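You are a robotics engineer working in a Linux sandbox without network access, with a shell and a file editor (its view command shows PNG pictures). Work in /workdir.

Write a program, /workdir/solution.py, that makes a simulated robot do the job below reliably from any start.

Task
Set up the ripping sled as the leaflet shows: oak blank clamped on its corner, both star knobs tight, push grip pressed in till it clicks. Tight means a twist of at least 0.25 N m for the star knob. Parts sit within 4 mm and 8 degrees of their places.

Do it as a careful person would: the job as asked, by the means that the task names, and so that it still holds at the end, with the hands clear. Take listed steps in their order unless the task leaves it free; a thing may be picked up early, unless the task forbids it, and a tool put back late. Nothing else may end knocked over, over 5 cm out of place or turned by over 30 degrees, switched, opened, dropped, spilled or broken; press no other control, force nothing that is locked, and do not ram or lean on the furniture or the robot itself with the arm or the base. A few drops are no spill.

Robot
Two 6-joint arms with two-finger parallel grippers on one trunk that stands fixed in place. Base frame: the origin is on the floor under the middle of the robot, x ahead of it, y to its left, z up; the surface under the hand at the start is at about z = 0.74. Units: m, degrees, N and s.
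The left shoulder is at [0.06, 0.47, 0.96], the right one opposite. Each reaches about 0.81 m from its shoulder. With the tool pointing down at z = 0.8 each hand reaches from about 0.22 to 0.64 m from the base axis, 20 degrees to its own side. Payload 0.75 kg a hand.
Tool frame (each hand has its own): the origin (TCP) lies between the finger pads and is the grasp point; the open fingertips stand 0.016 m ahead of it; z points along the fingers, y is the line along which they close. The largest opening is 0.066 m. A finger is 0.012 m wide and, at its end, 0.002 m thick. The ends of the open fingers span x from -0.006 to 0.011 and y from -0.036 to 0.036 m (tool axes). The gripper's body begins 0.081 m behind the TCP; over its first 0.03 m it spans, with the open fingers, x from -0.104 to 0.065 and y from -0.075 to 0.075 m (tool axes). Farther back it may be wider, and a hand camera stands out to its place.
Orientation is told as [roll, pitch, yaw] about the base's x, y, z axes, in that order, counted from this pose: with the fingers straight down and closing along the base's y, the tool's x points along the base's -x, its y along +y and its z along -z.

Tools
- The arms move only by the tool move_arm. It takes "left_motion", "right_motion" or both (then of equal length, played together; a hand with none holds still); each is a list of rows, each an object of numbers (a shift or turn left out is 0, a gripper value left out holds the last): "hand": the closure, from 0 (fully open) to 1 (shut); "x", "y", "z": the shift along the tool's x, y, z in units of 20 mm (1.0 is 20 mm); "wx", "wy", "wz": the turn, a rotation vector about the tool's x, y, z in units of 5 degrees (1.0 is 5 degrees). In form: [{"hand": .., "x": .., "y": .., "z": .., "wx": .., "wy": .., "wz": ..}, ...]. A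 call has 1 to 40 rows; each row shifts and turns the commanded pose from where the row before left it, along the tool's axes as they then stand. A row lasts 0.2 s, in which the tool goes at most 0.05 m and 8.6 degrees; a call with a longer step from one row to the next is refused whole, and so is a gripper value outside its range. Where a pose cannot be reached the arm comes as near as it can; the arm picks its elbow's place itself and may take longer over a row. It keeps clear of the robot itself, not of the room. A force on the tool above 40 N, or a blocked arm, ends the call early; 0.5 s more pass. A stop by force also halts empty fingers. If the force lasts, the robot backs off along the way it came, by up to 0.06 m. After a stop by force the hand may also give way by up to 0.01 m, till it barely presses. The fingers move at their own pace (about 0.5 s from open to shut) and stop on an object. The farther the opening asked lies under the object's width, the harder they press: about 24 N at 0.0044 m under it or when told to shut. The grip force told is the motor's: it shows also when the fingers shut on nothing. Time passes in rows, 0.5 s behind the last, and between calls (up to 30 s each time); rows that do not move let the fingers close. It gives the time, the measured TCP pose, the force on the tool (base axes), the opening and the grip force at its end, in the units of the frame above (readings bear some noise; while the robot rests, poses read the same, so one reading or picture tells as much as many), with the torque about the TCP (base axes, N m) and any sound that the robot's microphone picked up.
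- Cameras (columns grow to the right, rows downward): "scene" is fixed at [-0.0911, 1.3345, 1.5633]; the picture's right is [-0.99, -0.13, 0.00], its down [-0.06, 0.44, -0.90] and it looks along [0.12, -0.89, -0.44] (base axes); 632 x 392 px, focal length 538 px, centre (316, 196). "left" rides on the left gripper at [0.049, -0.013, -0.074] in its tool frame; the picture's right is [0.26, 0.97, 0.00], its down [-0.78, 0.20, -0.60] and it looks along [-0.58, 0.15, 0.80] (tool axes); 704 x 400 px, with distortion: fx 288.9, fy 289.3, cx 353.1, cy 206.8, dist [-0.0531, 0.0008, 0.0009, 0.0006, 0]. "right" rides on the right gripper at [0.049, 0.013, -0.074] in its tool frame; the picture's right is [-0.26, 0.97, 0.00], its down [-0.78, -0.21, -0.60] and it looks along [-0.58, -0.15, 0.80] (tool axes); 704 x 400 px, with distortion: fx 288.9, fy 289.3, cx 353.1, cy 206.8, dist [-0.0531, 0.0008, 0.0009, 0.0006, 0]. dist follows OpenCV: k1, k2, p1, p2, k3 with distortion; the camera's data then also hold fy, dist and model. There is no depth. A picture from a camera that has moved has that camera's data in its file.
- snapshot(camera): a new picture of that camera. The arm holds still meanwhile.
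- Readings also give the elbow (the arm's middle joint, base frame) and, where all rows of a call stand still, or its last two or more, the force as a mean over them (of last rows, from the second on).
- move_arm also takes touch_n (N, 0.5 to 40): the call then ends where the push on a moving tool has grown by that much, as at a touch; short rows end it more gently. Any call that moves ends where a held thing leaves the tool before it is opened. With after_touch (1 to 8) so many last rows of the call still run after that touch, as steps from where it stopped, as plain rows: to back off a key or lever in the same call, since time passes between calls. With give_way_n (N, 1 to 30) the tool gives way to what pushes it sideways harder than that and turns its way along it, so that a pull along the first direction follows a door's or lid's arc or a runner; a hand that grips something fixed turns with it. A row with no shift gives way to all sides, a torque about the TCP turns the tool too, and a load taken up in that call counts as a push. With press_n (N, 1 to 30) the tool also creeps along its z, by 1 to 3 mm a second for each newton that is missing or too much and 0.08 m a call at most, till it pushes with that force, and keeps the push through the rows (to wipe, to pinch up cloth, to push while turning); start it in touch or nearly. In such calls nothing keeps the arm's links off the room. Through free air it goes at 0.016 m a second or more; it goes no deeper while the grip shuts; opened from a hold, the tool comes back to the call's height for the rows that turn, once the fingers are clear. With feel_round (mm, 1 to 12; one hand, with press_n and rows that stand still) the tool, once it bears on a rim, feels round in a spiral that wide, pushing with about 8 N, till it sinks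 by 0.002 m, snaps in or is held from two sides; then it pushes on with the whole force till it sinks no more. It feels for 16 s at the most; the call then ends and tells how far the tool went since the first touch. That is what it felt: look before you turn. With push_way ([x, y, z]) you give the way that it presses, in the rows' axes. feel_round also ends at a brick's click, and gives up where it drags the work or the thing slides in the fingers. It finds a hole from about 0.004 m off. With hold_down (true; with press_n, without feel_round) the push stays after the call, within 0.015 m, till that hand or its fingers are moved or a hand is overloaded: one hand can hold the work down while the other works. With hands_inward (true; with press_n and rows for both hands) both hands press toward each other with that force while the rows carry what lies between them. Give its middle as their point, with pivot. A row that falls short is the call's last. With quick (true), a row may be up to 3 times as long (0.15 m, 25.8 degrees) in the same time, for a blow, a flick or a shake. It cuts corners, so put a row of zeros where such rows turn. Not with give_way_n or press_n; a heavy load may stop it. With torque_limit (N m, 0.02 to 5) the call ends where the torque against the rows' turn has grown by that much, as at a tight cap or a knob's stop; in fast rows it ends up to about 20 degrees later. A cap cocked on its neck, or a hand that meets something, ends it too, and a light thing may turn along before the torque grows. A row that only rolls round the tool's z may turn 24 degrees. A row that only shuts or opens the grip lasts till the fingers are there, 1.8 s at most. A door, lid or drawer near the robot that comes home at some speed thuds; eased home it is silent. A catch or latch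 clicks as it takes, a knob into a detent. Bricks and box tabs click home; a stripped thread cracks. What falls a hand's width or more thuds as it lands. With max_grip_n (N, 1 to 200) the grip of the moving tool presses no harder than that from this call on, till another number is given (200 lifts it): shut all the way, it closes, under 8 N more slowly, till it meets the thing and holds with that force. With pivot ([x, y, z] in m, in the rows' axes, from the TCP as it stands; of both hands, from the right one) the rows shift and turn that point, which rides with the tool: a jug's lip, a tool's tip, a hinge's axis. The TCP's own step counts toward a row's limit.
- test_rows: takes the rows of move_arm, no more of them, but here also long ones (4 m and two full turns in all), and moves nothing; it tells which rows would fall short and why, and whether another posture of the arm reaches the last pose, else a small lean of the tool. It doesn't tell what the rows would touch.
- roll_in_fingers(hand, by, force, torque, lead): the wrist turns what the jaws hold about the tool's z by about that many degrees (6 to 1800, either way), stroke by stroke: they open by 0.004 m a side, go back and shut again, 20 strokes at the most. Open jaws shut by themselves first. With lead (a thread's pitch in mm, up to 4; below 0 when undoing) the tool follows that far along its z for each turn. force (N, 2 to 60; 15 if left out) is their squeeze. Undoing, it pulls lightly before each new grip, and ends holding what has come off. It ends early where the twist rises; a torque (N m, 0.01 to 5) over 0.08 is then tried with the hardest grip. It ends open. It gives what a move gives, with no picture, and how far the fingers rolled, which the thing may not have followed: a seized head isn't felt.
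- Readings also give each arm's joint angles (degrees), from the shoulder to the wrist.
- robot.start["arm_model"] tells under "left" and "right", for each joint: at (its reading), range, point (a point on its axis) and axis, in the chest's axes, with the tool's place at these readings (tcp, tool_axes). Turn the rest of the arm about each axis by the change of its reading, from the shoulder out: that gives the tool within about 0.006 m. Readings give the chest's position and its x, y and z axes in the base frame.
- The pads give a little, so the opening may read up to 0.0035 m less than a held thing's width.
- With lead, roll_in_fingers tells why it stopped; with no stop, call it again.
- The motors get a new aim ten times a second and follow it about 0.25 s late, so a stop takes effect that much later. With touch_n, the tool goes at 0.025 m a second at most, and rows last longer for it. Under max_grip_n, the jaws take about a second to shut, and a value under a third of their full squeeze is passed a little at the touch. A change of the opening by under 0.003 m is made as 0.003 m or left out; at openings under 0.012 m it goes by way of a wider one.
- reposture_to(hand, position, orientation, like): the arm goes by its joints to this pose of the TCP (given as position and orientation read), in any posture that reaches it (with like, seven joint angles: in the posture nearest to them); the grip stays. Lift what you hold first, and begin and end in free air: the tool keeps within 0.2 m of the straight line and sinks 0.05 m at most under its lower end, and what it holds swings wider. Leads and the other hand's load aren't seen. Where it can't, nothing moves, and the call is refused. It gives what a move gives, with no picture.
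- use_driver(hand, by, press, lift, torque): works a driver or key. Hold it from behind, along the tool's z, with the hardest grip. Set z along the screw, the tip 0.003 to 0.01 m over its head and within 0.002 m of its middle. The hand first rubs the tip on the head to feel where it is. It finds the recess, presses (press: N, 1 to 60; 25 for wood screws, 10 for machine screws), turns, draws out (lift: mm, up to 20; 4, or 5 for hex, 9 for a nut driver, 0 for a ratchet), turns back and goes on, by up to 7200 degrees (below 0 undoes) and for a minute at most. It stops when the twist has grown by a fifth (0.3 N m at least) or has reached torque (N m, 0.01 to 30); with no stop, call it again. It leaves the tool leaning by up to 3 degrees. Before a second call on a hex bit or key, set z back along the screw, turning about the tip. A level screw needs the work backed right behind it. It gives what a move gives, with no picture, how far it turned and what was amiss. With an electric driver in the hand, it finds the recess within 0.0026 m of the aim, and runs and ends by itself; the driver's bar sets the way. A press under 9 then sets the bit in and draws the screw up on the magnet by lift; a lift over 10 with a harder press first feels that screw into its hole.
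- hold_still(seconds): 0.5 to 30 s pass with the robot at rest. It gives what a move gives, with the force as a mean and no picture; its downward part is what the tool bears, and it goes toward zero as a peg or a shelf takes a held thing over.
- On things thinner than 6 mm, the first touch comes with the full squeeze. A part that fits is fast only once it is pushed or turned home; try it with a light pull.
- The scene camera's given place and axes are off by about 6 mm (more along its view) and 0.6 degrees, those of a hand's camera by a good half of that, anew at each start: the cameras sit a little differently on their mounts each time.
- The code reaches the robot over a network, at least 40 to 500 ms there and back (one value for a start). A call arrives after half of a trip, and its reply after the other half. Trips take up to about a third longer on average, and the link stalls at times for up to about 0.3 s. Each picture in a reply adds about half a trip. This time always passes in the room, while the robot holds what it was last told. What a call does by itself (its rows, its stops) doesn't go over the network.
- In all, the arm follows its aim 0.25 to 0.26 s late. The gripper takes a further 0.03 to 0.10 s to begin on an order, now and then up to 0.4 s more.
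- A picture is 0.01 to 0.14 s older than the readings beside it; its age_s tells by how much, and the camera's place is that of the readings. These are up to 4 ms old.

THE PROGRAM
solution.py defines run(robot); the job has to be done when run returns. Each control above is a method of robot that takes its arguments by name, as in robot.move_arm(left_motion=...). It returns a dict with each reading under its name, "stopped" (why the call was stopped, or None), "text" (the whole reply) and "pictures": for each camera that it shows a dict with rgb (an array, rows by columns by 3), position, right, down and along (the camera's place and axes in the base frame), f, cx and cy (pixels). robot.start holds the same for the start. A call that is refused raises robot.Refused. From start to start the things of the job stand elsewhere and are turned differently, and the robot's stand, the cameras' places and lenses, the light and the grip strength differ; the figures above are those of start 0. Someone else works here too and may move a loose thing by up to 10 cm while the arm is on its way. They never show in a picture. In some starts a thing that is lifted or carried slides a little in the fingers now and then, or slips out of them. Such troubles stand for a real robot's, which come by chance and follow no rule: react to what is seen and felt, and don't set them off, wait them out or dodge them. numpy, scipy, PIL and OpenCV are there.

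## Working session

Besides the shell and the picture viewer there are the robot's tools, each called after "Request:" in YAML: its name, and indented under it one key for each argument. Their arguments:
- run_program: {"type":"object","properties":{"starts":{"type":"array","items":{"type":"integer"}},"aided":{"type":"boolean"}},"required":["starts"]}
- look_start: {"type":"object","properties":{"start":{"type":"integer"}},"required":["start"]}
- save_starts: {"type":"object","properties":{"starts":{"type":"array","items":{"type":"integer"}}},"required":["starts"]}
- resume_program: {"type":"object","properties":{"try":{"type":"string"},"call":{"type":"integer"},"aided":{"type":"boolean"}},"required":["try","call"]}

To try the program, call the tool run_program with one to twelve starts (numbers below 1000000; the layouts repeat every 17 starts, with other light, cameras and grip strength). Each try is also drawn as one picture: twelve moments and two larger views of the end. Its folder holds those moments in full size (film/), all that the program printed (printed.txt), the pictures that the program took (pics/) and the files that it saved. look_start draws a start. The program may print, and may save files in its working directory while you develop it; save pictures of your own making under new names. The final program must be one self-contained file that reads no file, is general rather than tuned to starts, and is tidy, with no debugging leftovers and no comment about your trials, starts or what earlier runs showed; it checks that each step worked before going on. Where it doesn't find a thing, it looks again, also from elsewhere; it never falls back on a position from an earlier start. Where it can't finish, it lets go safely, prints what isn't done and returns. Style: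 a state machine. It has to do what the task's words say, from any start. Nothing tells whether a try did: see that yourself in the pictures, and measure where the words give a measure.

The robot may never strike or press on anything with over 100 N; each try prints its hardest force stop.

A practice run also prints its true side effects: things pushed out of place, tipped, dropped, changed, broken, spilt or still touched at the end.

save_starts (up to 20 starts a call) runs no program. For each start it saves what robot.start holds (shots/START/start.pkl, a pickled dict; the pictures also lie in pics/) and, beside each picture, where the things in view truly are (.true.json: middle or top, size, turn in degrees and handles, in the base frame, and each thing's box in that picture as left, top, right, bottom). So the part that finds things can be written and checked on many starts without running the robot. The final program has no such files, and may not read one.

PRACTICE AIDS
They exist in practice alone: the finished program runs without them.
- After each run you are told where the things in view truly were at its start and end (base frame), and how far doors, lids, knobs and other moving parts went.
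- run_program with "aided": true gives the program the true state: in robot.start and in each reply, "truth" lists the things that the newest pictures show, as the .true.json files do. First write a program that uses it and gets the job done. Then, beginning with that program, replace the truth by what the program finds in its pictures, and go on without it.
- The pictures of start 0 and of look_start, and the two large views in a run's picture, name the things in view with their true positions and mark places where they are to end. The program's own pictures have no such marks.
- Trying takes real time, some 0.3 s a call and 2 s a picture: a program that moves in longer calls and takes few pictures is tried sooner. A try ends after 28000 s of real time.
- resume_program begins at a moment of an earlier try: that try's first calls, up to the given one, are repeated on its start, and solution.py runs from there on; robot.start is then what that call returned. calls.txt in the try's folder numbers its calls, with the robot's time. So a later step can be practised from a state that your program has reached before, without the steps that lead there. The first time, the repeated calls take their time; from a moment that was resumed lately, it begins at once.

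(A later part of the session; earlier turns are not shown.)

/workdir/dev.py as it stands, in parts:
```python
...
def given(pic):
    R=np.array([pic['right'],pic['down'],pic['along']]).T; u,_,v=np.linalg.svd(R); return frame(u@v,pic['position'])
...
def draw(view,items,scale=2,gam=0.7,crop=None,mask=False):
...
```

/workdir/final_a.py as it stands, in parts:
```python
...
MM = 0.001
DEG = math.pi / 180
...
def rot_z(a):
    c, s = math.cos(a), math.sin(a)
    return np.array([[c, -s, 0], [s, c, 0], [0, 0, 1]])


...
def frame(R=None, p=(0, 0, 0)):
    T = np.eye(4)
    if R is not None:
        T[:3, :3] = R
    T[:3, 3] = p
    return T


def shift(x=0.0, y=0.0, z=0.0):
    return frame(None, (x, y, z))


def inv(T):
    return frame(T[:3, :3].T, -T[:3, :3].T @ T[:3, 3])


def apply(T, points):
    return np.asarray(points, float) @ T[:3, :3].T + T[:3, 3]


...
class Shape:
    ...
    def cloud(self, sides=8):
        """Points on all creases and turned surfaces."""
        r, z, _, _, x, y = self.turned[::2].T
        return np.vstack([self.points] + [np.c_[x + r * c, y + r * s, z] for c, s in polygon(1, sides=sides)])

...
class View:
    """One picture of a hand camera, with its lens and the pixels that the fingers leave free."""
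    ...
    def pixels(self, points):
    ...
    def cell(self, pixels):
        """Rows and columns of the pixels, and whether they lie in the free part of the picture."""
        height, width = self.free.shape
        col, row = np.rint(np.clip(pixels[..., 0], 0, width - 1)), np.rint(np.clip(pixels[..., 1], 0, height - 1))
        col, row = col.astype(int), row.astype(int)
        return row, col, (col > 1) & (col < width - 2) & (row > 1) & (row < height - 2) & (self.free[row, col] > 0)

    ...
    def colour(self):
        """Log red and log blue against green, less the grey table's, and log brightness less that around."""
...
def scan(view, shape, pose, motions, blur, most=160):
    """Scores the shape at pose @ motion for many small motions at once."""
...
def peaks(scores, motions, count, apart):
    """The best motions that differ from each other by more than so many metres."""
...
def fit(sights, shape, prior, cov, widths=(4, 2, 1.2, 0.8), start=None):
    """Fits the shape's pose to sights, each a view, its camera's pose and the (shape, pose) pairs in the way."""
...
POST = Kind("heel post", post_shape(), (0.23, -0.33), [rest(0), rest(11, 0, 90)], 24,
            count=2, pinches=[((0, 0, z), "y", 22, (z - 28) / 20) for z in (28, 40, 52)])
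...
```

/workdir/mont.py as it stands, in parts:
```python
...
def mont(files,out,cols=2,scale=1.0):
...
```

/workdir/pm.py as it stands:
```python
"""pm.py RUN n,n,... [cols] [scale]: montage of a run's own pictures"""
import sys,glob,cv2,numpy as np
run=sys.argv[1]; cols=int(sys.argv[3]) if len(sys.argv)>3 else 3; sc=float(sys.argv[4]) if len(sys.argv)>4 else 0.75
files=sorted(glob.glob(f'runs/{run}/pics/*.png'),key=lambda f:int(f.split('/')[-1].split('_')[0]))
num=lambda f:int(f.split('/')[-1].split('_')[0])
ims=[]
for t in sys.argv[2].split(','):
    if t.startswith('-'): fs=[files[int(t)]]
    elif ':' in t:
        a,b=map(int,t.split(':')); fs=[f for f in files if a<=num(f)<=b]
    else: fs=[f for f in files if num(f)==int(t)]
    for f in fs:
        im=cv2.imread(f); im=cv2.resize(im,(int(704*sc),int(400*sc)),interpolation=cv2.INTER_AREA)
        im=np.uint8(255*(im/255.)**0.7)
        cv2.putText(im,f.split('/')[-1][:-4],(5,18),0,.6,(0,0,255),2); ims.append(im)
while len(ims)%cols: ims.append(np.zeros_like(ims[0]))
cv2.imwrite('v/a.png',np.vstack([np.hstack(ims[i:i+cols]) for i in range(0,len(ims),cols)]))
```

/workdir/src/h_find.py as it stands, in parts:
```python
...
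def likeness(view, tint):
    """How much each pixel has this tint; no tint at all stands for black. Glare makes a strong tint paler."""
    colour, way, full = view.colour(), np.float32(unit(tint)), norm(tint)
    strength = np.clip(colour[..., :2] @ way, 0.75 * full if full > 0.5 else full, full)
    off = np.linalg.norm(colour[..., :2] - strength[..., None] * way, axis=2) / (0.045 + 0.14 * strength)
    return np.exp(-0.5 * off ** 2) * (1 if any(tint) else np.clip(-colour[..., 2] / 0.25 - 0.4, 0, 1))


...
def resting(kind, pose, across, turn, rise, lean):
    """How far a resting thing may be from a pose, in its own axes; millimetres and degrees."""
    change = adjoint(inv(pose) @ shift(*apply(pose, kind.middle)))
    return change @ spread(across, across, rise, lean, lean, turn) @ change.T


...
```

View /workdir/v/a.png

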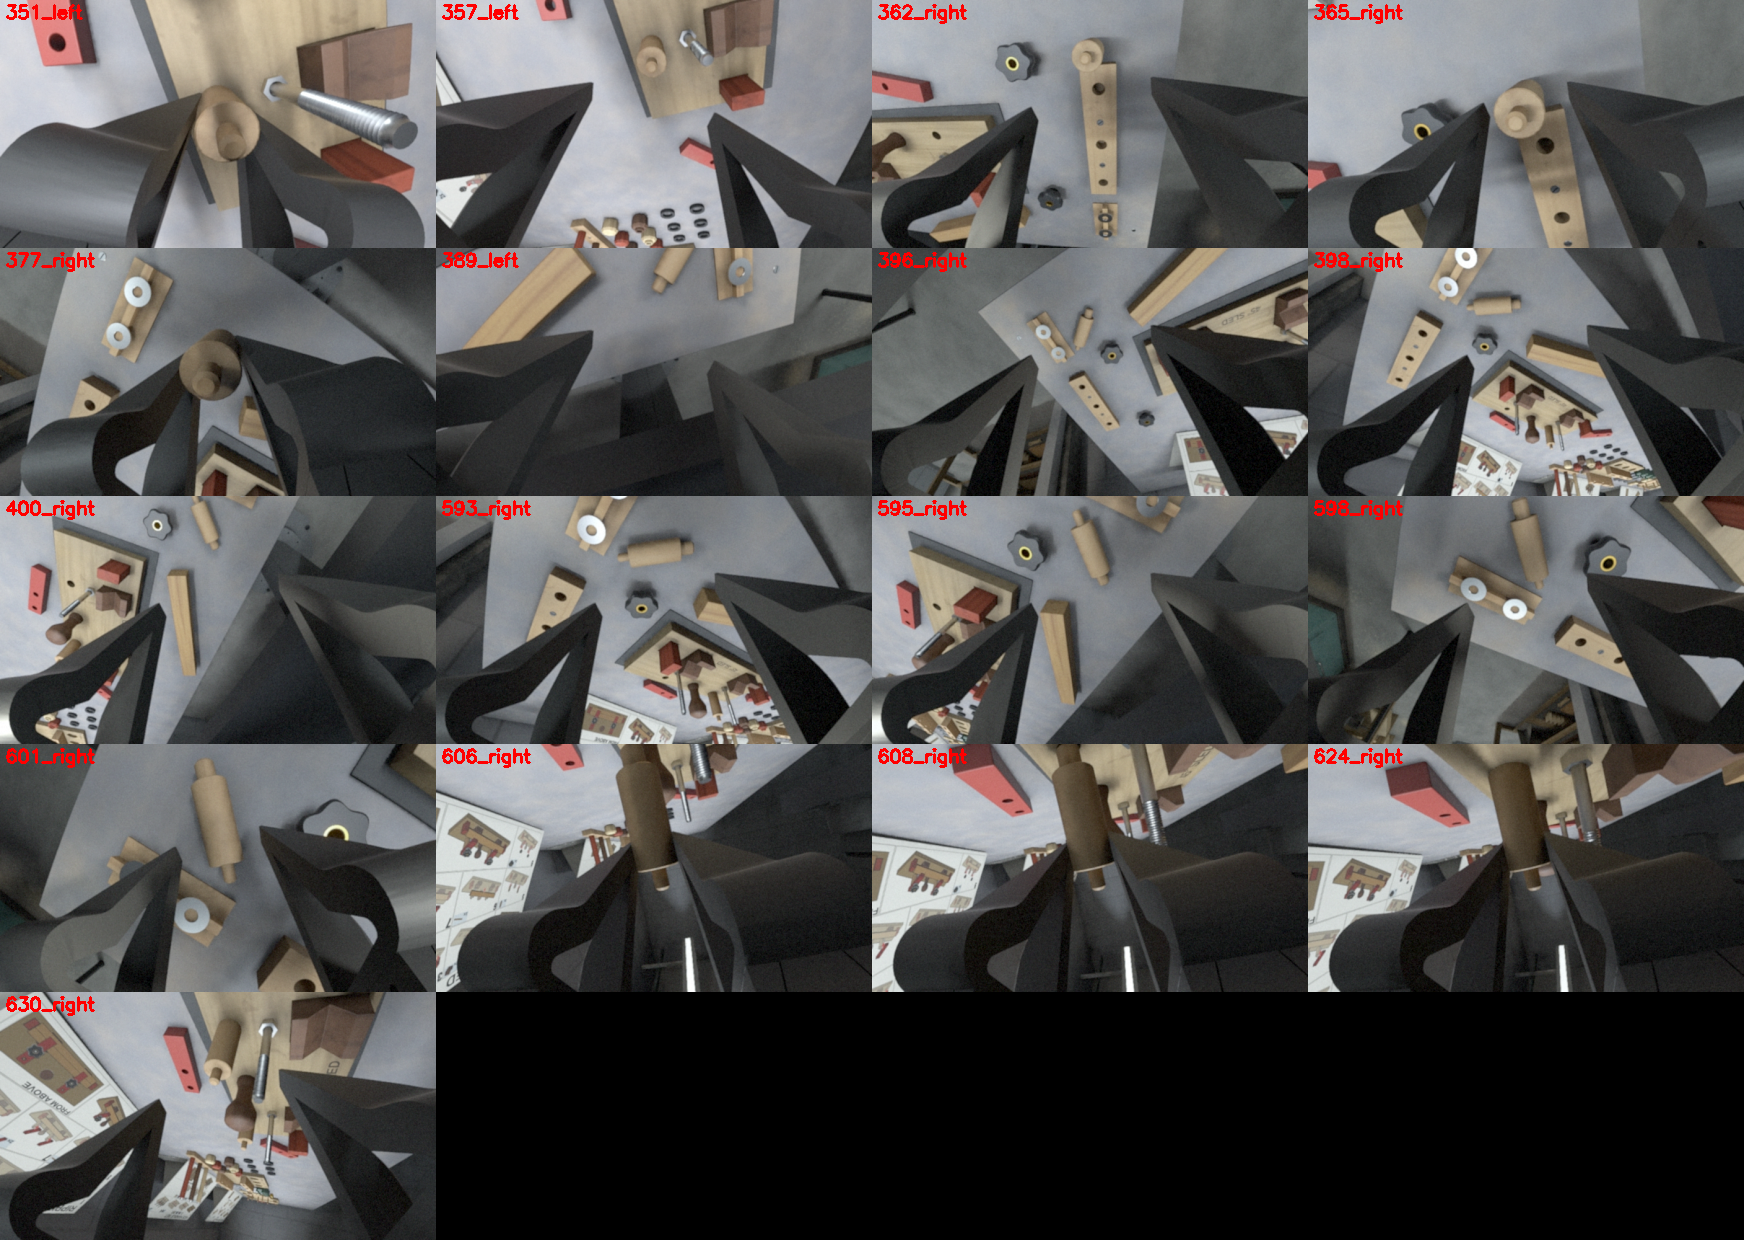

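```bash
cd /workdir && ./py pm.py 045_start176 403:466 5 0.5; sed -n '360,392p' runs/045_start176/calls.txt | tr '\n' ';'; cat runs/045_start176/pics/405_right.json
```

```text
360 738.1 s snapshot;361 741.6 s move_arm;362 742.0 s snapshot;363 754.0 s reposture_to;364 759.2 s move_arm;365 759.6 s snapshot;366 763.1 s move_arm;367 763.5 s snapshot;368 767.0 s move_arm;369 767.5 s snapshot;370 783.3 s reposture_to;371 785.0 s move_arm;372 785.3 s snapshot;373 786.9 s reposture_to;374 788.1 s reposture_to;375 789.5 s reposture_to;376 794.9 s move_arm;377 795.3 s snapshot;378 798.7 s move_arm;379 799.1 s snapshot;380 802.7 s move_arm;381 803.1 s snapshot;382 810.9 s reposture_to;383 816.3 s move_arm;384 816.6 s snapshot;385 820.2 s move_arm;386 820.6 s snapshot;387 824.1 s move_arm;388 824.5 s snapshot;389 837.7 s reposture_to;390 844.0 s move_arm;391 844.5 s snapshot;392 847.3 s move_arm;{"position": [0.3009, -0.1549, 0.9301], "right": [-0.5557, 0.8258, 0.0961], "down": [0.6162, 0.3315, 0.7144], "along": [0.558, 0.4562, -0.6931], "f": 288.9, "cx": 353.1, "cy": 206.8, "fy": 289.3, "dist": [-0.0531, 0.0008, 0.0009, 0.0006, 0], "model": "radial", "age_s": 0.068}
```

View /workdir/v/a.png

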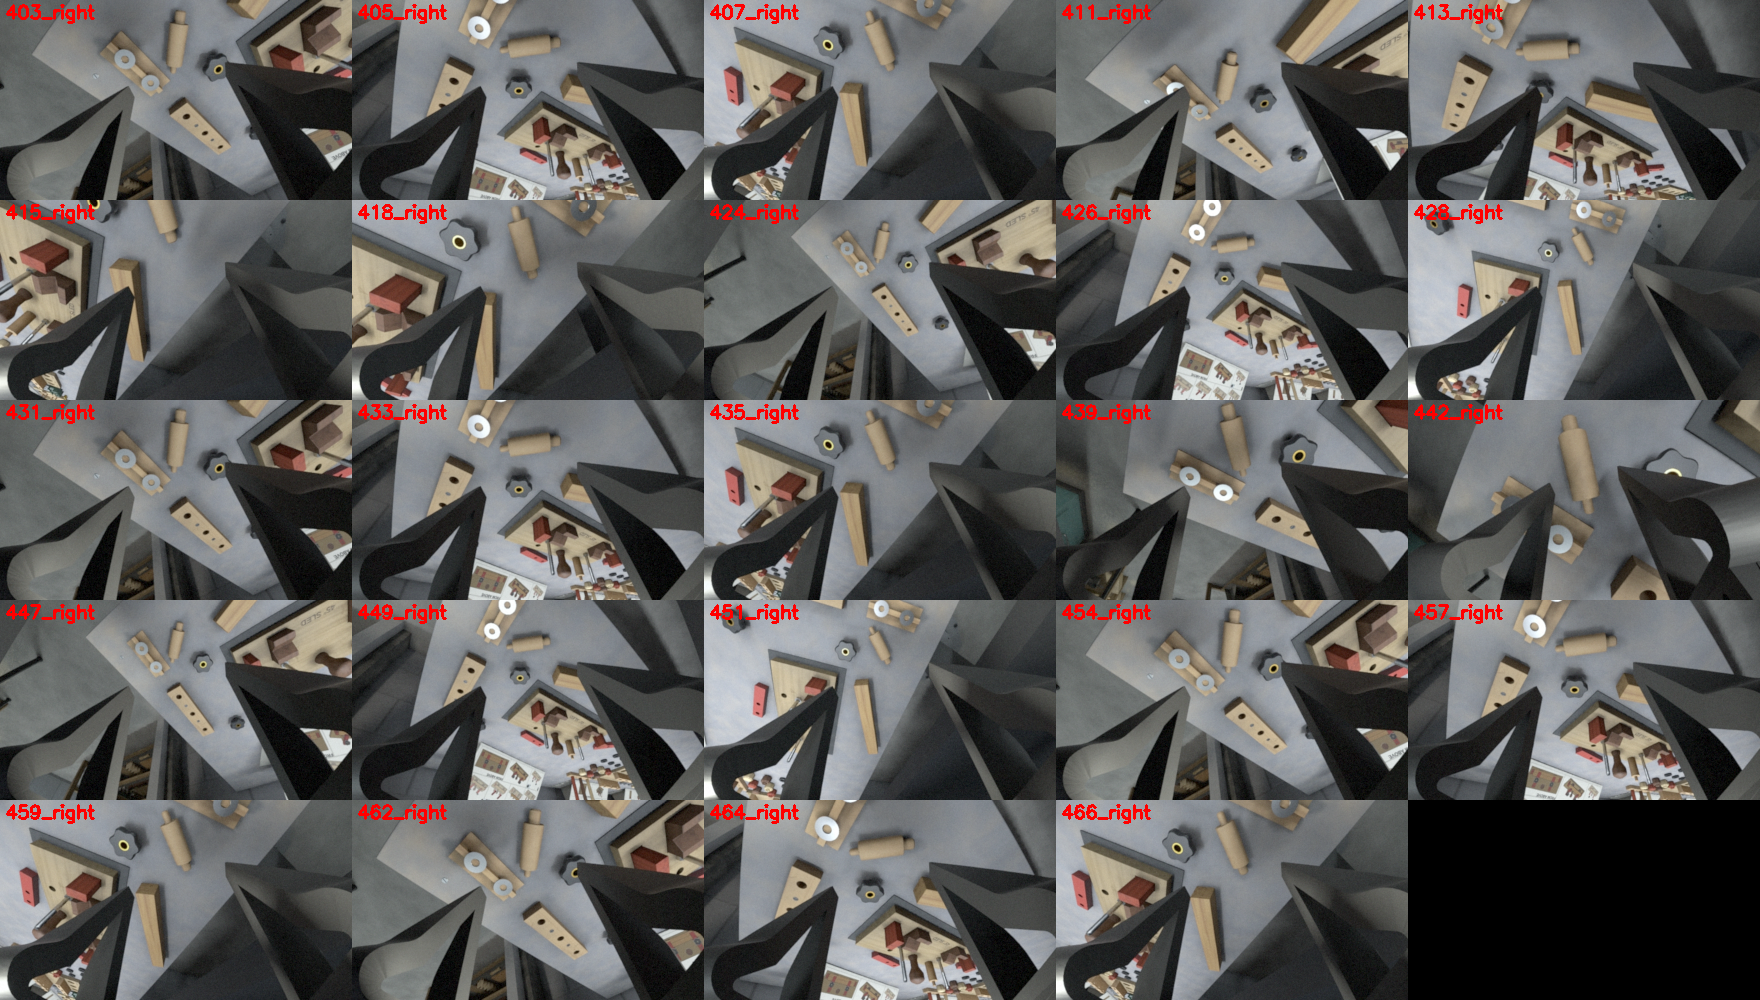

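```bash
cd /workdir && cat dev.py | head -60; cat src/z_dev.py
```

```text
import sys,pickle,time
sys.path.insert(0,'/workdir/src')
from d_hand import *
from mont import mont
np.set_printoptions(precision=2,suppress=True,linewidth=200)
U6=np.array([MM,MM,MM,DEG,DEG,DEG])
def given(pic):
    R=np.array([pic['right'],pic['down'],pic['along']]).T; u,_,v=np.linalg.svd(R); return frame(u@v,pic['position'])
def readpose(d,h):
    return frame(Rotation.from_euler('xyz',d[h+'_orientation'],degrees=True).as_matrix()@np.diag([-1.,1,-1]),d[h+'_position'])
def draw(view,items,scale=2,gam=0.7,crop=None,mask=False):
    im=(255*(view.rgb[...,::-1]/255.)**gam).astype(np.uint8)
    if mask: im[view.free==0]=im[view.free==0]//2+np.array([60,0,0],np.uint8)
    im=cv2.resize(im,None,fx=scale,fy=scale,interpolation=cv2.INTER_CUBIC)
    for k,(sh,T) in enumerate(items):
        P,_=sh.outlines(inv(T)[:3,3]); C=apply(T,P); uv=view.pixels(C); ok=view.shows(uv)&(C[:,2]>0.02)
        for j,(s2,T2) in enumerate(items):
            if j!=k: Ti=inv(T2); ok[ok]&=~s2.hides(apply(Ti,C[ok]),Ti[:3,3])
        for u in uv[ok]: cv2.circle(im,tuple(np.rint(((u+.5)*scale-.5)*16).astype(int).tolist()),10,[(0,255,0),(255,255,0),(0,255,255),(255,0,255)][k%4],-1,cv2.LINE_AA,4)
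    if crop is not None:
        x0,y0,x1,y1=crop; im=im[max(0,int(y0*scale)):int(y1*scale),max(0,int(x0*scale)):int(x1*scale)]
    return im
def ortho(view,cam,x0,x1,y0,y1,z,res):
    X,Y=np.meshgrid(np.arange(x1,x0,-res),np.arange(y1,y0,-res),indexing='ij'); C=apply(inv(cam),np.stack([X,Y,X*0+z],-1)); uv=view.pixels(C)
    ok=view.shows(uv)&(C[...,2]>.02)&(np.hypot(C[...,0],C[...,1])<1.8*C[...,2])
    return cv2.remap(view.rgb,uv.astype(np.float32),None,cv2.INTER_CUBIC)*ok[...,None],ok
def views_of(D):
    out=[]
    for d in D['views']:
        v=View(d['pic']); v.free=free_pixels(v,d['seat'],d['w']); out.append((v,d['cam']))
    return out
import pickle, io, time, traceback, os  #dev
ALL = {kind.name: kind for kind in KINDS + [SLED]}  #dev
RESUME = None  #dev
def PATCH(job):  #dev
    for seat in sum(job.steps, []): seat.__dict__.setdefault("misses", 0)  #dev
    if job.plan.hold: job.plan.hold.__dict__.setdefault("shallow", False)  #dev
    if not hasattr(job.rig, "missing"): job.rig.missing = [Thing(job.missed[0], shift(*job.missed[1]) @ shift(*-job.missed[0].middle))] if job.missed else []  #dev
class Saver(pickle.Pickler):  #dev
    def persistent_id(self, o):  #dev
        if isinstance(o, Kind): return o.name  #dev
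        if isinstance(o, (Space, Trouble, Sight)): return "none"  #dev
        if isinstance(o, dict) and "pictures" in o: return "reply"  #dev
        if o is LOG["robot"]: return "robot"  #dev
        if o is LOG.get("clutter") or o is LOG.get("bare"): return "clutter" if o is LOG["clutter"] else "bare"  #dev
class Loader(pickle.Unpickler):  #dev
    def persistent_load(self, name): return ALL.get(name) or LOG.get(name)  #dev
    def find_class(self, module, name): return globals()[name] if name in globals() and name[0].isupper() else super().find_class(module, name)  #dev
def flat(o):  #dev
    return type(o).__name__, o.__dict__  #dev
def rebuild(name):  #dev
    return globals()[name].__new__(globals()[name])  #dev
def keep(job, state):  #dev
    import sys, types  #dev
    module = sys.modules.setdefault(Job.__module__, types.ModuleType(Job.__module__)); module.__dict__.update({k: v for k, v in globals().items() if isinstance(v, type)})  #dev
    LOG["clutter"], LOG["bare"] = job.rig.clutter, job.rig.bare  #dev
    f = io.BytesIO(); Saver(f).dump(job); LOG.setdefault("keeps", {})[LOG["count"]] = (state.__name__, f.getvalue())  #dev
def tell_plan(plan):  #dev
    tilt = lambda T: round(math.degrees(math.acos(min(1, -T[2, 2]))))  #dev
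    say("PLAN", plan.thing.kind.name, plan.thing.middle / MM, plan.hold.arm.side, "tilt", tilt(plan.thing.pose @ plan.hold.grasp), ">" if plan.seat else "~", tilt(plan.target @ plan.hold.grasp), "pad", apply(plan.hold.grasp, PAD) / MM, "cost", float(plan.cost), "to", plan.target[:3, 3] / MM)  #dev
def debug(robot):  #dev
    LOG["robot"], LOG["reply"] = robot, robot.start; t0 = time.process_time()  #dev
    if not RESUME:  #dev
        job = Job(robot); state = job.survey  #dev
    else:  #dev
        old = min((pickle.load(open(f"/workdir/v/ck/{name}.pkl", "rb")) for name in RESUME), key=lambda old: abs(old["clock"] - robot.start["clock"])); LOG.update(clutter=old["clutter"], bare=old["bare"], count=old["call"])  #dev
        job = Loader(io.BytesIO(old["data"])).load(); PATCH(job); job.rig.remap(); state = getattr(job, old["state"]); say("RESUMED", old["call"], old["clock"], robot.start["clock"])  #dev
    try:  #dev
        job.run(state)  #dev
    except Exception:  #dev
        say("CRASH", traceback.format_exc())  #dev
    finally:  #dev
        say("END cpu", round(time.process_time() - t0), "t", round(LOG.get("clock", 0)))  #dev
        del LOG["robot"], LOG["reply"]; pickle.dump(LOG, open("log.pkl", "wb")); open("log.txt", "w").write("\n".join(LOG["text"]) + "\n")  #dev
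        print("\n".join(line[:150] for line in LOG["text"] if any(w in line for w in ("TROUBLE", "END", "NOT IN", "REFUSED", "SLID", "TWIST")) ) + "".join(line[-700:] for line in LOG["text"] if "CRASH" in line))  #dev
```

```bash
cd /workdir && cat > t64.py <<'E'
from dev import *
from h_find import *
import json
run='045_start176'
def load(n,side='right'):
    m=json.load(open(f'runs/{run}/pics/{n:03d}_{side}.json')); rgb=cv2.imread(f'runs/{run}/pics/{n:03d}_{side}.png')[...,::-1]
    return View(dict(m,rgb=rgb)),given(m)
ims=[]
for n in (403,405,407,411,418,439,442,598,601):
    v,cam=load(n)
    res=[]
    way=POST.rests[1]
    steps=np.arange(-60,61,3)*MM; shifts=np.array([shift(x,y) for x in steps for y in steps])
    poses=[];scores=[]
    for yaw in range(0,360,10):
        pose=shift(0.335,-0.09,0.74)@frame(rot_z(yaw*DEG))@shift(*-apply(way,POST.middle)[:2])@way
        poses.append(shifts@pose); scores.append(scan(v,POST.shape,inv(cam)@pose,inv(pose)@poses[-1],9,80))
    ms=[fit([(v,cam,[])],POST.shape,p,resting(POST,p,6,8,8,5),(6,4,2,1.2,.8,.8)) for p in peaks(np.concatenate(scores),np.concatenate(poses),8,9*MM)]
    m=max(ms,key=lambda m:m.sureness)
    inner=apply(m.pose,0.6*POST.cloud[::5]+0.4*POST.middle); r,c,s=v.cell(v.pixels(apply(inv(cam),inner)))
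    print(n,'score %.2f weakest %.2f sure %.2f'%(m.score,m.weakest,m.sureness),m.count,apply(m.pose,POST.middle)/MM,m.pose[:3,2],'tint',likeness(v,POST.tint)[r,c].mean().round(2),v.colour()[r,c].mean(0))
    at=v.pixels(apply(inv(cam)@m.pose,POST.middle)); x,y=int(np.clip(at[0],110,594)),int(np.clip(at[1],100,300))
    ims.append(draw(v,[(POST.shape,inv(cam)@m.pose)],2.5,.7,(x-110,y-100,x+110,y+100)))
mont(ims,'v/a.png',3)
E
./py t64.py
```

```text
403 score 0.58 weakest 0.46 sure 0.49 241 [356.9 -96.4 753.1] [ 0.6 -0.8  0. ] tint 0.64 [ 0.2 -0.3  0.2]
405 score 0.56 weakest 0.51 sure 0.50 209 [355.5 -96.8 756.1] [ 0.7 -0.7 -0.1] tint 0.84 [ 0.2 -0.3  0.1]
407 score 0.52 weakest 0.45 sure 0.46 250 [356.  -96.1 753.1] [ 0.7 -0.7 -0.1] tint 0.86 [ 0.2 -0.3  0.1]
411 score 0.60 weakest 0.53 sure 0.53 246 [355.2 -99.  752.5] [ 0.6 -0.8 -0. ] tint 0.77 [ 0.2 -0.3  0.1]
418 score 0.47 weakest 0.41 sure 0.42 247 [354.9 -95.9 753.4] [ 0.7 -0.7 -0.1] tint 0.88 [ 0.2 -0.3  0.1]
439 score 0.60 weakest 0.47 sure 0.50 237 [356.6 -96.  752. ] [ 0.7 -0.8  0. ] tint 0.79 [ 0.2 -0.3  0.1]
442 score 0.42 weakest 0.23 sure 0.30 208 [365.9 -97.9 754.7] [ 0.6 -0.8 -0. ] tint 0.83 [ 0.2 -0.3  0.2]
598 score 0.58 weakest 0.43 sure 0.48 238 [356.6 -95.7 750.2] [ 0.7 -0.7  0. ] tint 0.79 [ 0.2 -0.3  0.1]
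601 score 0.46 weakest 0.25 sure 0.33 210 [366.1 -97.8 756. ] [ 0.7 -0.8 -0. ] tint 0.83 [ 0.2 -0.3  0.2]
```

View /workdir/v/a.png

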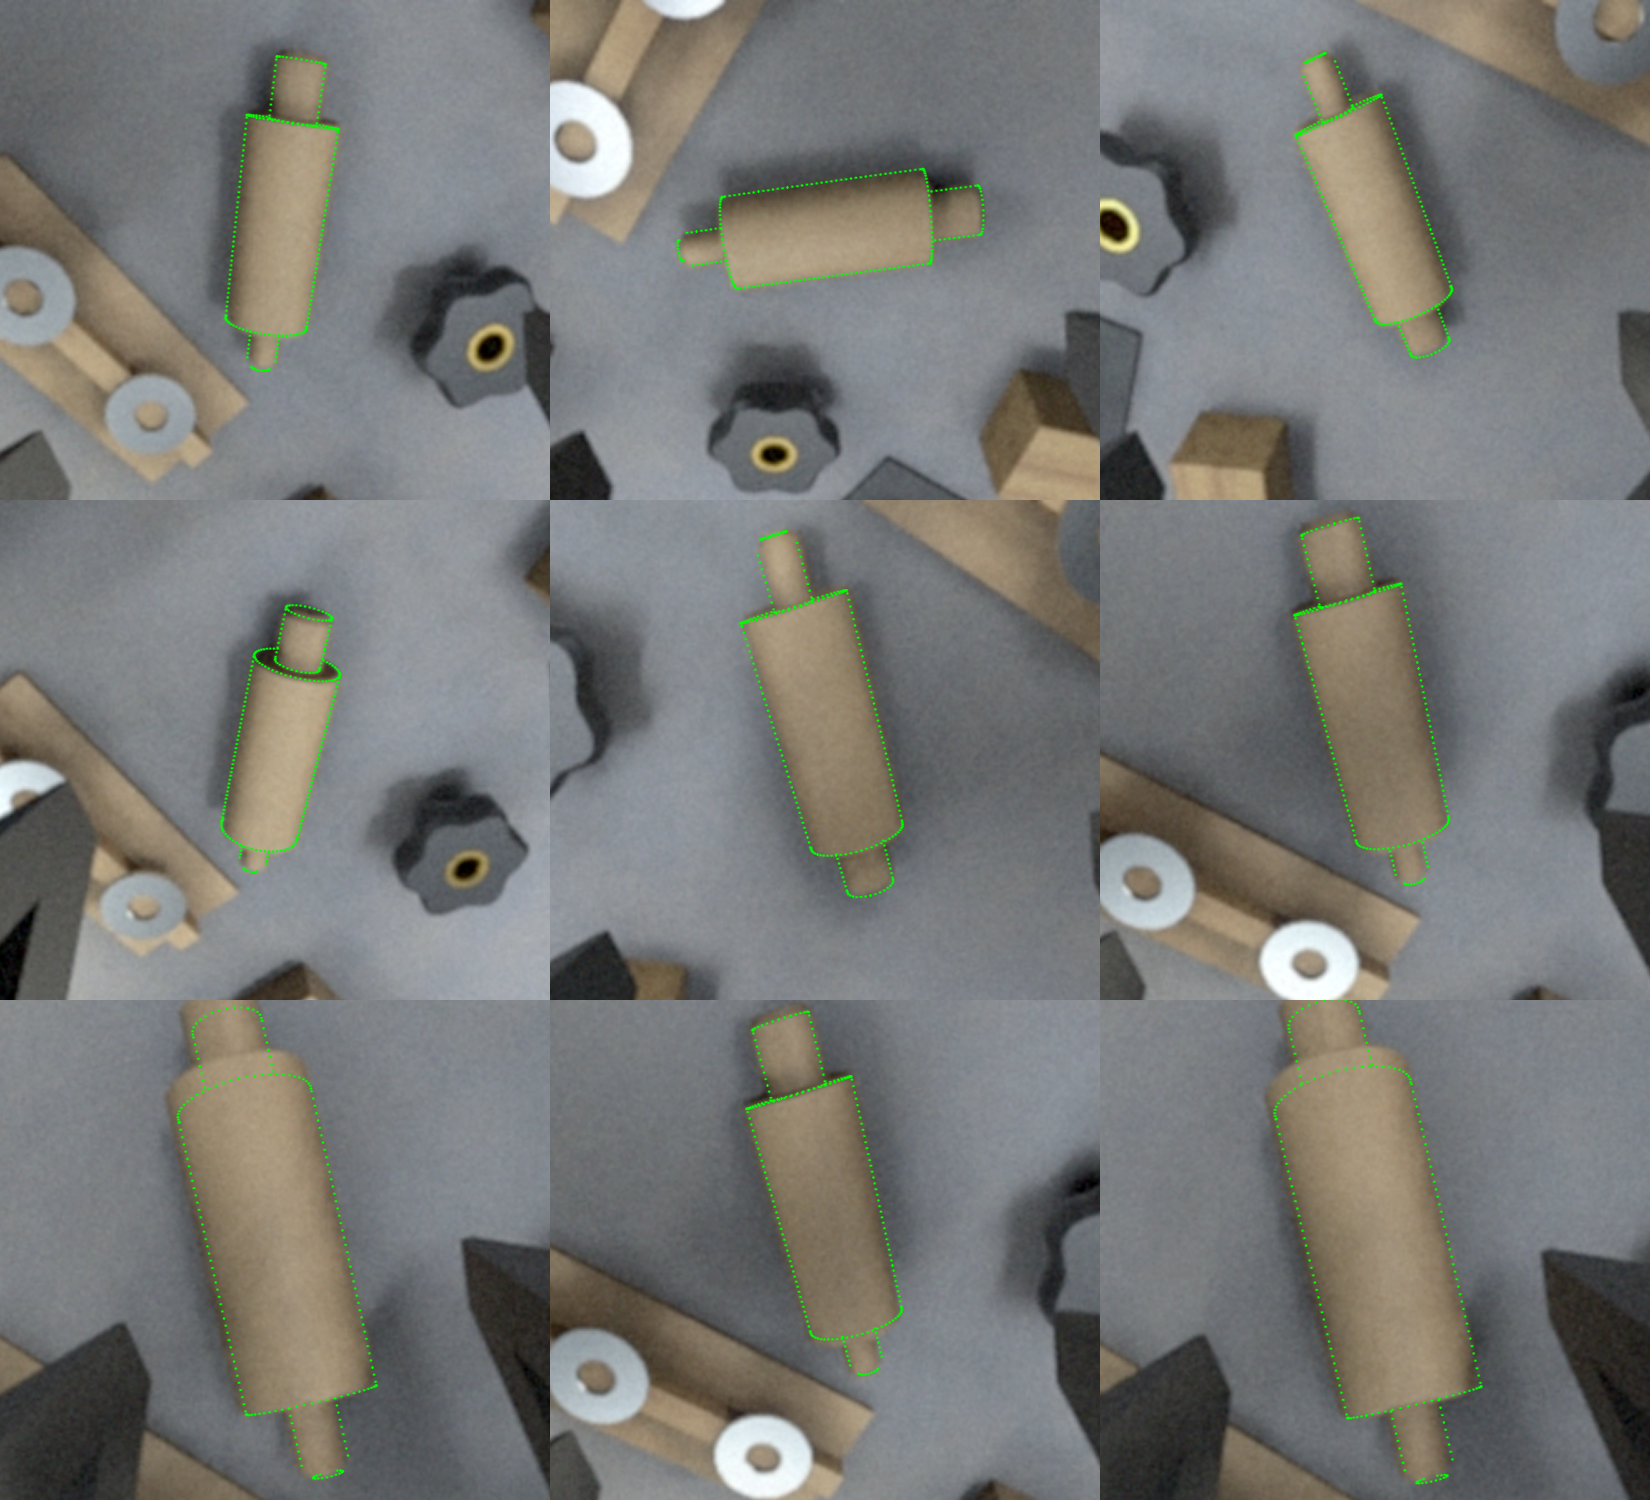

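Request:
run_program:
  starts: [177,178,179,180,181,182]

```text
start 177: the program ran to its end; ended at 2128 s after 1157 calls; force stops 0; side effects: none; picture: runs/046_start177/film.png
truly, at the start (base frame, m): vee block middle [0.563, 0.169, 0.755], turned 105.0 degrees; end stop middle [0.489, 0.151, 0.766], turned 89.0 degrees; heel post middle [0.68, -0.137, 0.777], turned 50.0 degrees; clamp bar middle [0.632, 0.201, 0.748], turned 11.0 degrees; washer middle [0.322, -0.31, 0.753], turned -90.0 degrees; vee block middle [0.365, 0.269, 0.755], turned 70.0 degrees; end stop middle [0.427, 0.177, 0.766], turned -26.0 degrees; heel post middle [0.623, -0.026, 0.777], turned 104.0 degrees; clamp bar middle [0.539, 0.277, 0.748], turned 128.0 degrees; washer middle [0.374, -0.308, 0.753], turned -93.0 degrees; short oak blank middle [0.332, 0.059, 0.755], turned -73.0 degrees; star knob middle [0.595, -0.245, 0.751], turned -164.0 degrees; star knob middle [0.357, -0.23, 0.751], turned -121.0 degrees; push grip middle [0.661, -0.333, 0.755], turned -36.0 degrees; ripping sled middle [0.492, -0.025, 0.79], turned -90.0 degrees
truly, at the end (base frame, m): vee block middle [0.454, 0.043, 0.768], turned 90.0 degrees; end stop middle [0.454, 0.102, 0.773], turned 91.0 degrees; heel post middle [0.53, -0.097, 0.785], turned 34.0 degrees; clamp bar middle [0.492, -0.097, 0.818], turned -89.0 degrees; vee block middle [0.454, -0.097, 0.768], turned -90.0 degrees; end stop middle [0.455, -0.155, 0.773], turned 90.0 degrees; heel post middle [0.529, 0.043, 0.785], turned -91.0 degrees; clamp bar middle [0.491, 0.043, 0.818], turned -89.0 degrees; washer middle [0.496, 0.043, 0.827], turned 147.0 degrees; short oak blank middle [0.454, -0.027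, 0.79], turned -90.0 degrees; star knob middle [0.496, -0.097, 0.84], turned -110.0 degrees; star knob middle [0.496, 0.043, 0.84], turned 92.0 degrees; push grip middle [0.524, -0.027, 0.787], turned 142.0 degrees; rubber ring middle [0.538, 0.45, 0.744], turned -90.0 degrees; rubber ring middle [0.538, 0.518, 0.744], turned -90.0 degrees; rubber ring middle [0.538, 0.382, 0.744], turned -90.0 degrees
The sled is set up.

start 178: the program ran to its end; ended at 1976 s after 1171 calls; force stops 0; side effects: none; picture: runs/046_start178/film.png
truly, at the start (base frame, m): vee block middle [0.434, 0.411, 0.755], turned 19.0 degrees; end stop middle [0.367, 0.327, 0.766], turned 134.0 degrees; heel post middle [0.601, -0.192, 0.777], turned 114.0 degrees; clamp bar middle [0.649, 0.124, 0.748], turned 146.0 degrees; washer middle [0.322, -0.26, 0.753], turned -90.0 degrees; vee block middle [0.311, 0.269, 0.755], turned 109.0 degrees; end stop middle [0.57, 0.364, 0.766], turned 124.0 degrees; heel post middle [0.658, -0.217, 0.777], turned 37.0 degrees; clamp bar middle [0.545, 0.269, 0.748], turned 176.0 degrees; washer middle [0.381, -0.261, 0.753], turned -94.0 degrees; short oak blank middle [0.327, 0.04, 0.755], turned -98.0 degrees; star knob middle [0.376, -0.179, 0.751], turned 146.0 degrees; star knob middle [0.327, -0.315, 0.751], turned -1.0 degrees; push grip middle [0.496, -0.305, 0.759], turned -80.0 degrees; ripping sled middle [0.492, 0.025, 0.79], turned -90.0 degrees; rubber ring middle [0.538, 0.432, 0.744], turned -90.0 degrees
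truly, at the end (base frame, m): vee block middle [0.448, -0.039, 0.768], turned -89.0 degrees; end stop middle [0.445, 0.16, 0.773], turned 90.0 degrees; heel post middle [0.523, -0.038, 0.785], turned 26.0 degrees; clamp bar middle [0.484, 0.101, 0.818], turned -88.0 degrees; vee block middle [0.446, 0.101, 0.768], turned -89.0 degrees; heel post middle [0.521, 0.102, 0.785], turned -156.0 degrees; clamp bar middle [0.486, -0.039, 0.818], turned -87.0 degrees; washer middle [0.487, 0.101, 0.827], turned 143.0 degrees; short oak blank middle [0.447, 0.031, 0.79], turned 91.0 degrees; star knob middle [0.488, 0.102, 0.84], turned 70.0 degrees; star knob middle [0.489, -0.038, 0.84], turned -102.0 degrees; push grip middle [0.517, 0.032, 0.787], turned -171.0 degrees; rubber ring middle [0.538, 0.432, 0.744], turned -90.0 degrees; rubber ring middle [0.538, 0.5, 0.744], turned -90.0 degrees; rubber ring middle [0.538, 0.568, 0.744], turned -90.0 degrees; rubber ring middle [0.602, 0.432, 0.744], turned -90.0 degrees
The sled is set up.

start 179: the program ran to its end; ended at 1703 s after 1085 calls; force stops 0; side effects: none; picture: runs/046_start179/film.png
truly, at the start (base frame, m): vee block middle [0.354, 0.341, 0.755], turned -141.0 degrees; end stop middle [0.627, 0.013, 0.766], turned -126.0 degrees; heel post middle [0.637, -0.292, 0.777], turned 83.0 degrees; clamp bar middle [0.511, 0.136, 0.748], turned -98.0 degrees; washer middle [0.329, -0.359, 0.753], turned -94.0 degrees; vee block middle [0.34, 0.227, 0.755], turned -64.0 degrees; end stop middle [0.368, -0.013, 0.766], turned 136.0 degrees; heel post middle [0.583, -0.286, 0.777], turned -115.0 degrees; clamp bar middle [0.532, 0.218, 0.748], turned 98.0 degrees; washer middle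 [0.376, -0.357, 0.753], turned -92.0 degrees; short oak blank middle [0.336, -0.189, 0.755], turned 73.0 degrees; star knob middle [0.433, -0.283, 0.751], turned -151.0 degrees; star knob middle [0.633, -0.217, 0.751], turned 1.0 degrees; push grip middle [0.649, -0.125, 0.755], turned 70.0 degrees; ripping sled middle [0.492, -0.075, 0.79], turned -90.0 degrees; rubber ring middle [0.538, 0.332, 0.744], turned -90.0 degrees
truly, at the end (base frame, m): vee block middle [0.458, -0.146, 0.768], turned -90.0 degrees; end stop middle [0.459, 0.054, 0.773], turned -90.0 degrees; heel post middle [0.534, -0.006, 0.785], turned -8.0 degrees; clamp bar middle [0.496, -0.007, 0.818], turned -89.0 degrees; washer middle [0.499, -0.147, 0.827], turned 111.0 degrees; vee block middle [0.458, -0.006, 0.768], turned 90.0 degrees; end stop middle [0.457, -0.205, 0.773], turned 89.0 degrees; heel post middle [0.533, -0.146, 0.785], turned -25.0 degrees; clamp bar middle [0.494, -0.146, 0.818], turned -90.0 degrees; washer middle [0.499, -0.007, 0.827], turned 85.0 degrees; short oak blank middle [0.458, -0.075, 0.79], turned 90.0 degrees; star knob middle [0.499, -0.146, 0.84], turned 80.0 degrees; star knob middle [0.5, -0.006, 0.84], turned 12.0 degrees; push grip middle [0.528, -0.076, 0.787], turned 171.0 degrees; rubber ring middle [0.538, 0.468, 0.744], turned -90.0 degrees; rubber ring middle [0.538, 0.4, 0.744], turned -90.0 degrees
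The sled is set up.

start 180: the program ran to its end; ended at 1753 s after 1044 calls; force stops 0; side effects: none; picture: runs/046_start180/film.png
truly, at the start (base frame, m): vee block middle [0.302, 0.225, 0.755], turned 43.0 degrees; end stop middle [0.596, 0.093, 0.766], turned 131.0 degrees; heel post middle [0.432, -0.171, 0.777], turned -120.0 degrees; clamp bar middle [0.606, 0.21, 0.748], turned -167.0 degrees; washer middle [0.333, -0.259, 0.753], turned -89.0 degrees; vee block middle [0.503, 0.364, 0.755], turned -31.0 degrees; end stop middle [0.307, 0.41, 0.766], turned -154.0 degrees; heel post middle [0.694, -0.087, 0.777], turned 6.0 degrees; clamp bar middle [0.451, 0.259, 0.748], turned 97.0 degrees; washer middle [0.376, -0.254, 0.752], turned -92.0 degrees; short oak blank middle [0.368, 0.1, 0.755], turned 90.0 degrees; star knob middle [0.355, -0.195, 0.751], turned 154.0 degrees; star knob middle [0.507, -0.181, 0.751], turned -24.0 degrees; push grip middle [0.605, -0.197, 0.755], turned -109.0 degrees; ripping sled middle [0.492, 0.025, 0.79], turned -90.0 degrees; rubber ring middle [0.538, 0.432, 0.744], turned -90.0 degrees
truly, at the end (base frame, m): vee block middle [0.444, 0.095, 0.768], turned -97.0 degrees; end stop middle [0.42, -0.102, 0.773], turned -97.0 degrees; heel post middle [0.519, 0.086, 0.785], turned 172.0 degrees; clamp bar middle [0.464, -0.049, 0.818], turned -97.0 degrees; vee block middle [0.427, -0.044, 0.768], turned -97.0 degrees; end stop middle [0.451, 0.154, 0.773], turned -97.0 degrees; heel post middle [0.502, -0.053, 0.785], turned 48.0 degrees; clamp bar middle [0.482, 0.09, 0.818], turned -97.0 degrees; short oak blank middle [0.436, 0.026, 0.79], turned 83.0 degrees; star knob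 middle [0.486, 0.09, 0.84], turned 90.0 degrees; star knob middle [0.468, -0.049, 0.84], turned 23.0 degrees; push grip middle [0.505, 0.017, 0.787], turned -177.0 degrees; rubber ring middle [0.538, 0.432, 0.744], turned -90.0 degrees; rubber ring middle [0.538, 0.568, 0.744], turned -90.0 degrees; rubber ring middle [0.602, 0.568, 0.744], turned -90.0 degrees; walnut socket knob middle [0.665, 0.432, 0.757], turned -79.0 degrees
The sled is set up.

start 181: the program ran to its end; ended at 1968 s after 1229 calls; force stops 0; side effects: none; picture: runs/046_start181/film.png
truly, at the start (base frame, m): vee block middle [0.322, 0.097, 0.755], turned 154.0 degrees; end stop middle [0.623, -0.124, 0.766], turned 33.0 degrees; heel post middle [0.596, -0.218, 0.777], turned 42.0 degrees; clamp bar middle [0.651, 0.133, 0.748], turned -3.0 degrees; vee block middle [0.533, 0.183, 0.755], turned -92.0 degrees; end stop middle [0.296, 0.257, 0.766], turned 128.0 degrees; heel post middle [0.528, -0.457, 0.777], turned 104.0 degrees; clamp bar middle [0.417, 0.109, 0.748], turned -142.0 degrees; washer middle [0.381, -0.408, 0.753], turned -98.0 degrees; short oak blank middle [0.361, -0.09, 0.755], turned 85.0 degrees; star knob middle [0.309, -0.274, 0.751], turned -44.0 degrees; star knob middle [0.391, -0.336, 0.751], turned 62.0 degrees; push grip middle [0.633, -0.324, 0.755], turned -24.0 degrees; ripping sled middle [0.492, -0.125, 0.79], turned -90.0 degrees; rubber ring middle [0.538, 0.282, 0.744], turned -90.0 degrees; rubber ring middle [0.538, 0.35, 0.744], turned -90.0 degrees
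truly, at the end (base frame, m): vee block middle [0.453, -0.198, 0.768], turned 91.0 degrees; end stop middle [0.454, -0.257, 0.773], turned 91.0 degrees; heel post middle [0.525, -0.057, 0.785], turned -61.0 degrees; clamp bar middle [0.488, -0.058, 0.818], turned -88.0 degrees; washer middle [0.494, -0.198, 0.827], turned -53.0 degrees; vee block middle [0.45, -0.059, 0.768], turned -89.0 degrees; end stop middle [0.449, 0.001, 0.773], turned -89.0 degrees; heel post middle [0.528, -0.197, 0.785], turned -179.0 degrees; clamp bar middle [0.49, -0.198, 0.818], turned -88.0 degrees; short oak blank middle [0.451, -0.129, 0.79], turned 91.0 degrees; star knob middle [0.491, -0.057, 0.84], turned 54.0 degrees; star knob middle [0.494, -0.197, 0.84], turned -40.0 degrees; push grip middle [0.521, -0.127, 0.787], turned 64.0 degrees; rubber ring middle [0.538, 0.418, 0.744], turned -90.0 degrees; rubber ring middle [0.538, 0.35, 0.744], turned -90.0 degrees; rubber ring middle [0.538, 0.282, 0.744], turned -90.0 degrees
The sled is set up.

start 182: the program ran to its end; ended at 1810 s after 986 calls; force stops 0; side effects: none; picture: runs/046_start182/film.png
truly, at the start (base frame, m): vee block middle [0.307, 0.307, 0.755], turned 157.0 degrees; end stop middle [0.347, 0.059, 0.766], turned -4.0 degrees; heel post middle [0.392, -0.247, 0.777], turned 31.0 degrees; clamp bar middle [0.574, 0.101, 0.748], turned 157.0 degrees; washer middle [0.267, -0.214, 0.753], turned -91.0 degrees; vee block middle [0.323, 0.477, 0.755], turned -152.0 degrees; end stop middle [0.376, 0.289, 0.766], turned -164.0 degrees; heel post middle [0.574, -0.028, 0.777], turned 115.0 degrees; clamp bar middle [0.556, 0.372, 0.748], turned -55.0 degrees; washer middle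 [0.331, -0.208, 0.753], turned -86.0 degrees; short oak blank middle [0.291, 0.107, 0.755], turned -88.0 degrees; star knob middle [0.279, -0.085, 0.751], turned -94.0 degrees; star knob middle [0.311, -0.147, 0.751], turned -70.0 degrees; push grip middle [0.621, -0.215, 0.755], turned -47.0 degrees; ripping sled middle [0.442, 0.075, 0.79], turned -90.0 degrees; rubber ring middle [0.488, 0.482, 0.744], turned -90.0 degrees
truly, at the end (base frame, m): vee block middle [0.406, 0.147, 0.768], turned -91.0 degrees; end stop middle [0.403, -0.051, 0.773], turned 89.0 degrees; end stop middle [0.406, 0.207, 0.773], turned -91.0 degrees; heel post middle [0.481, 0.148, 0.785], turned 55.0 degrees; clamp bar middle [0.443, 0.147, 0.818], turned -89.0 degrees; washer middle [0.447, 0.147, 0.827], turned 112.0 degrees; short oak blank middle [0.405, 0.08, 0.79], turned -91.0 degrees; star knob middle [0.447, 0.148, 0.84], turned 173.0 degrees; rubber ring middle [0.488, 0.482, 0.744], turned -90.0 degrees; rubber ring middle [0.488, 0.55, 0.744], turned -90.0 degrees; rubber ring middle [0.488, 0.618, 0.744], turned -90.0 degrees; walnut socket knob middle [0.615, 0.482, 0.757], turned -79.0 degrees; ash socket knob middle [0.615, 0.55, 0.757], turned -90.0 degrees; padauk socket knob middle [0.615, 0.618, 0.757], turned -68.0 degrees
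The sled is set up.
```

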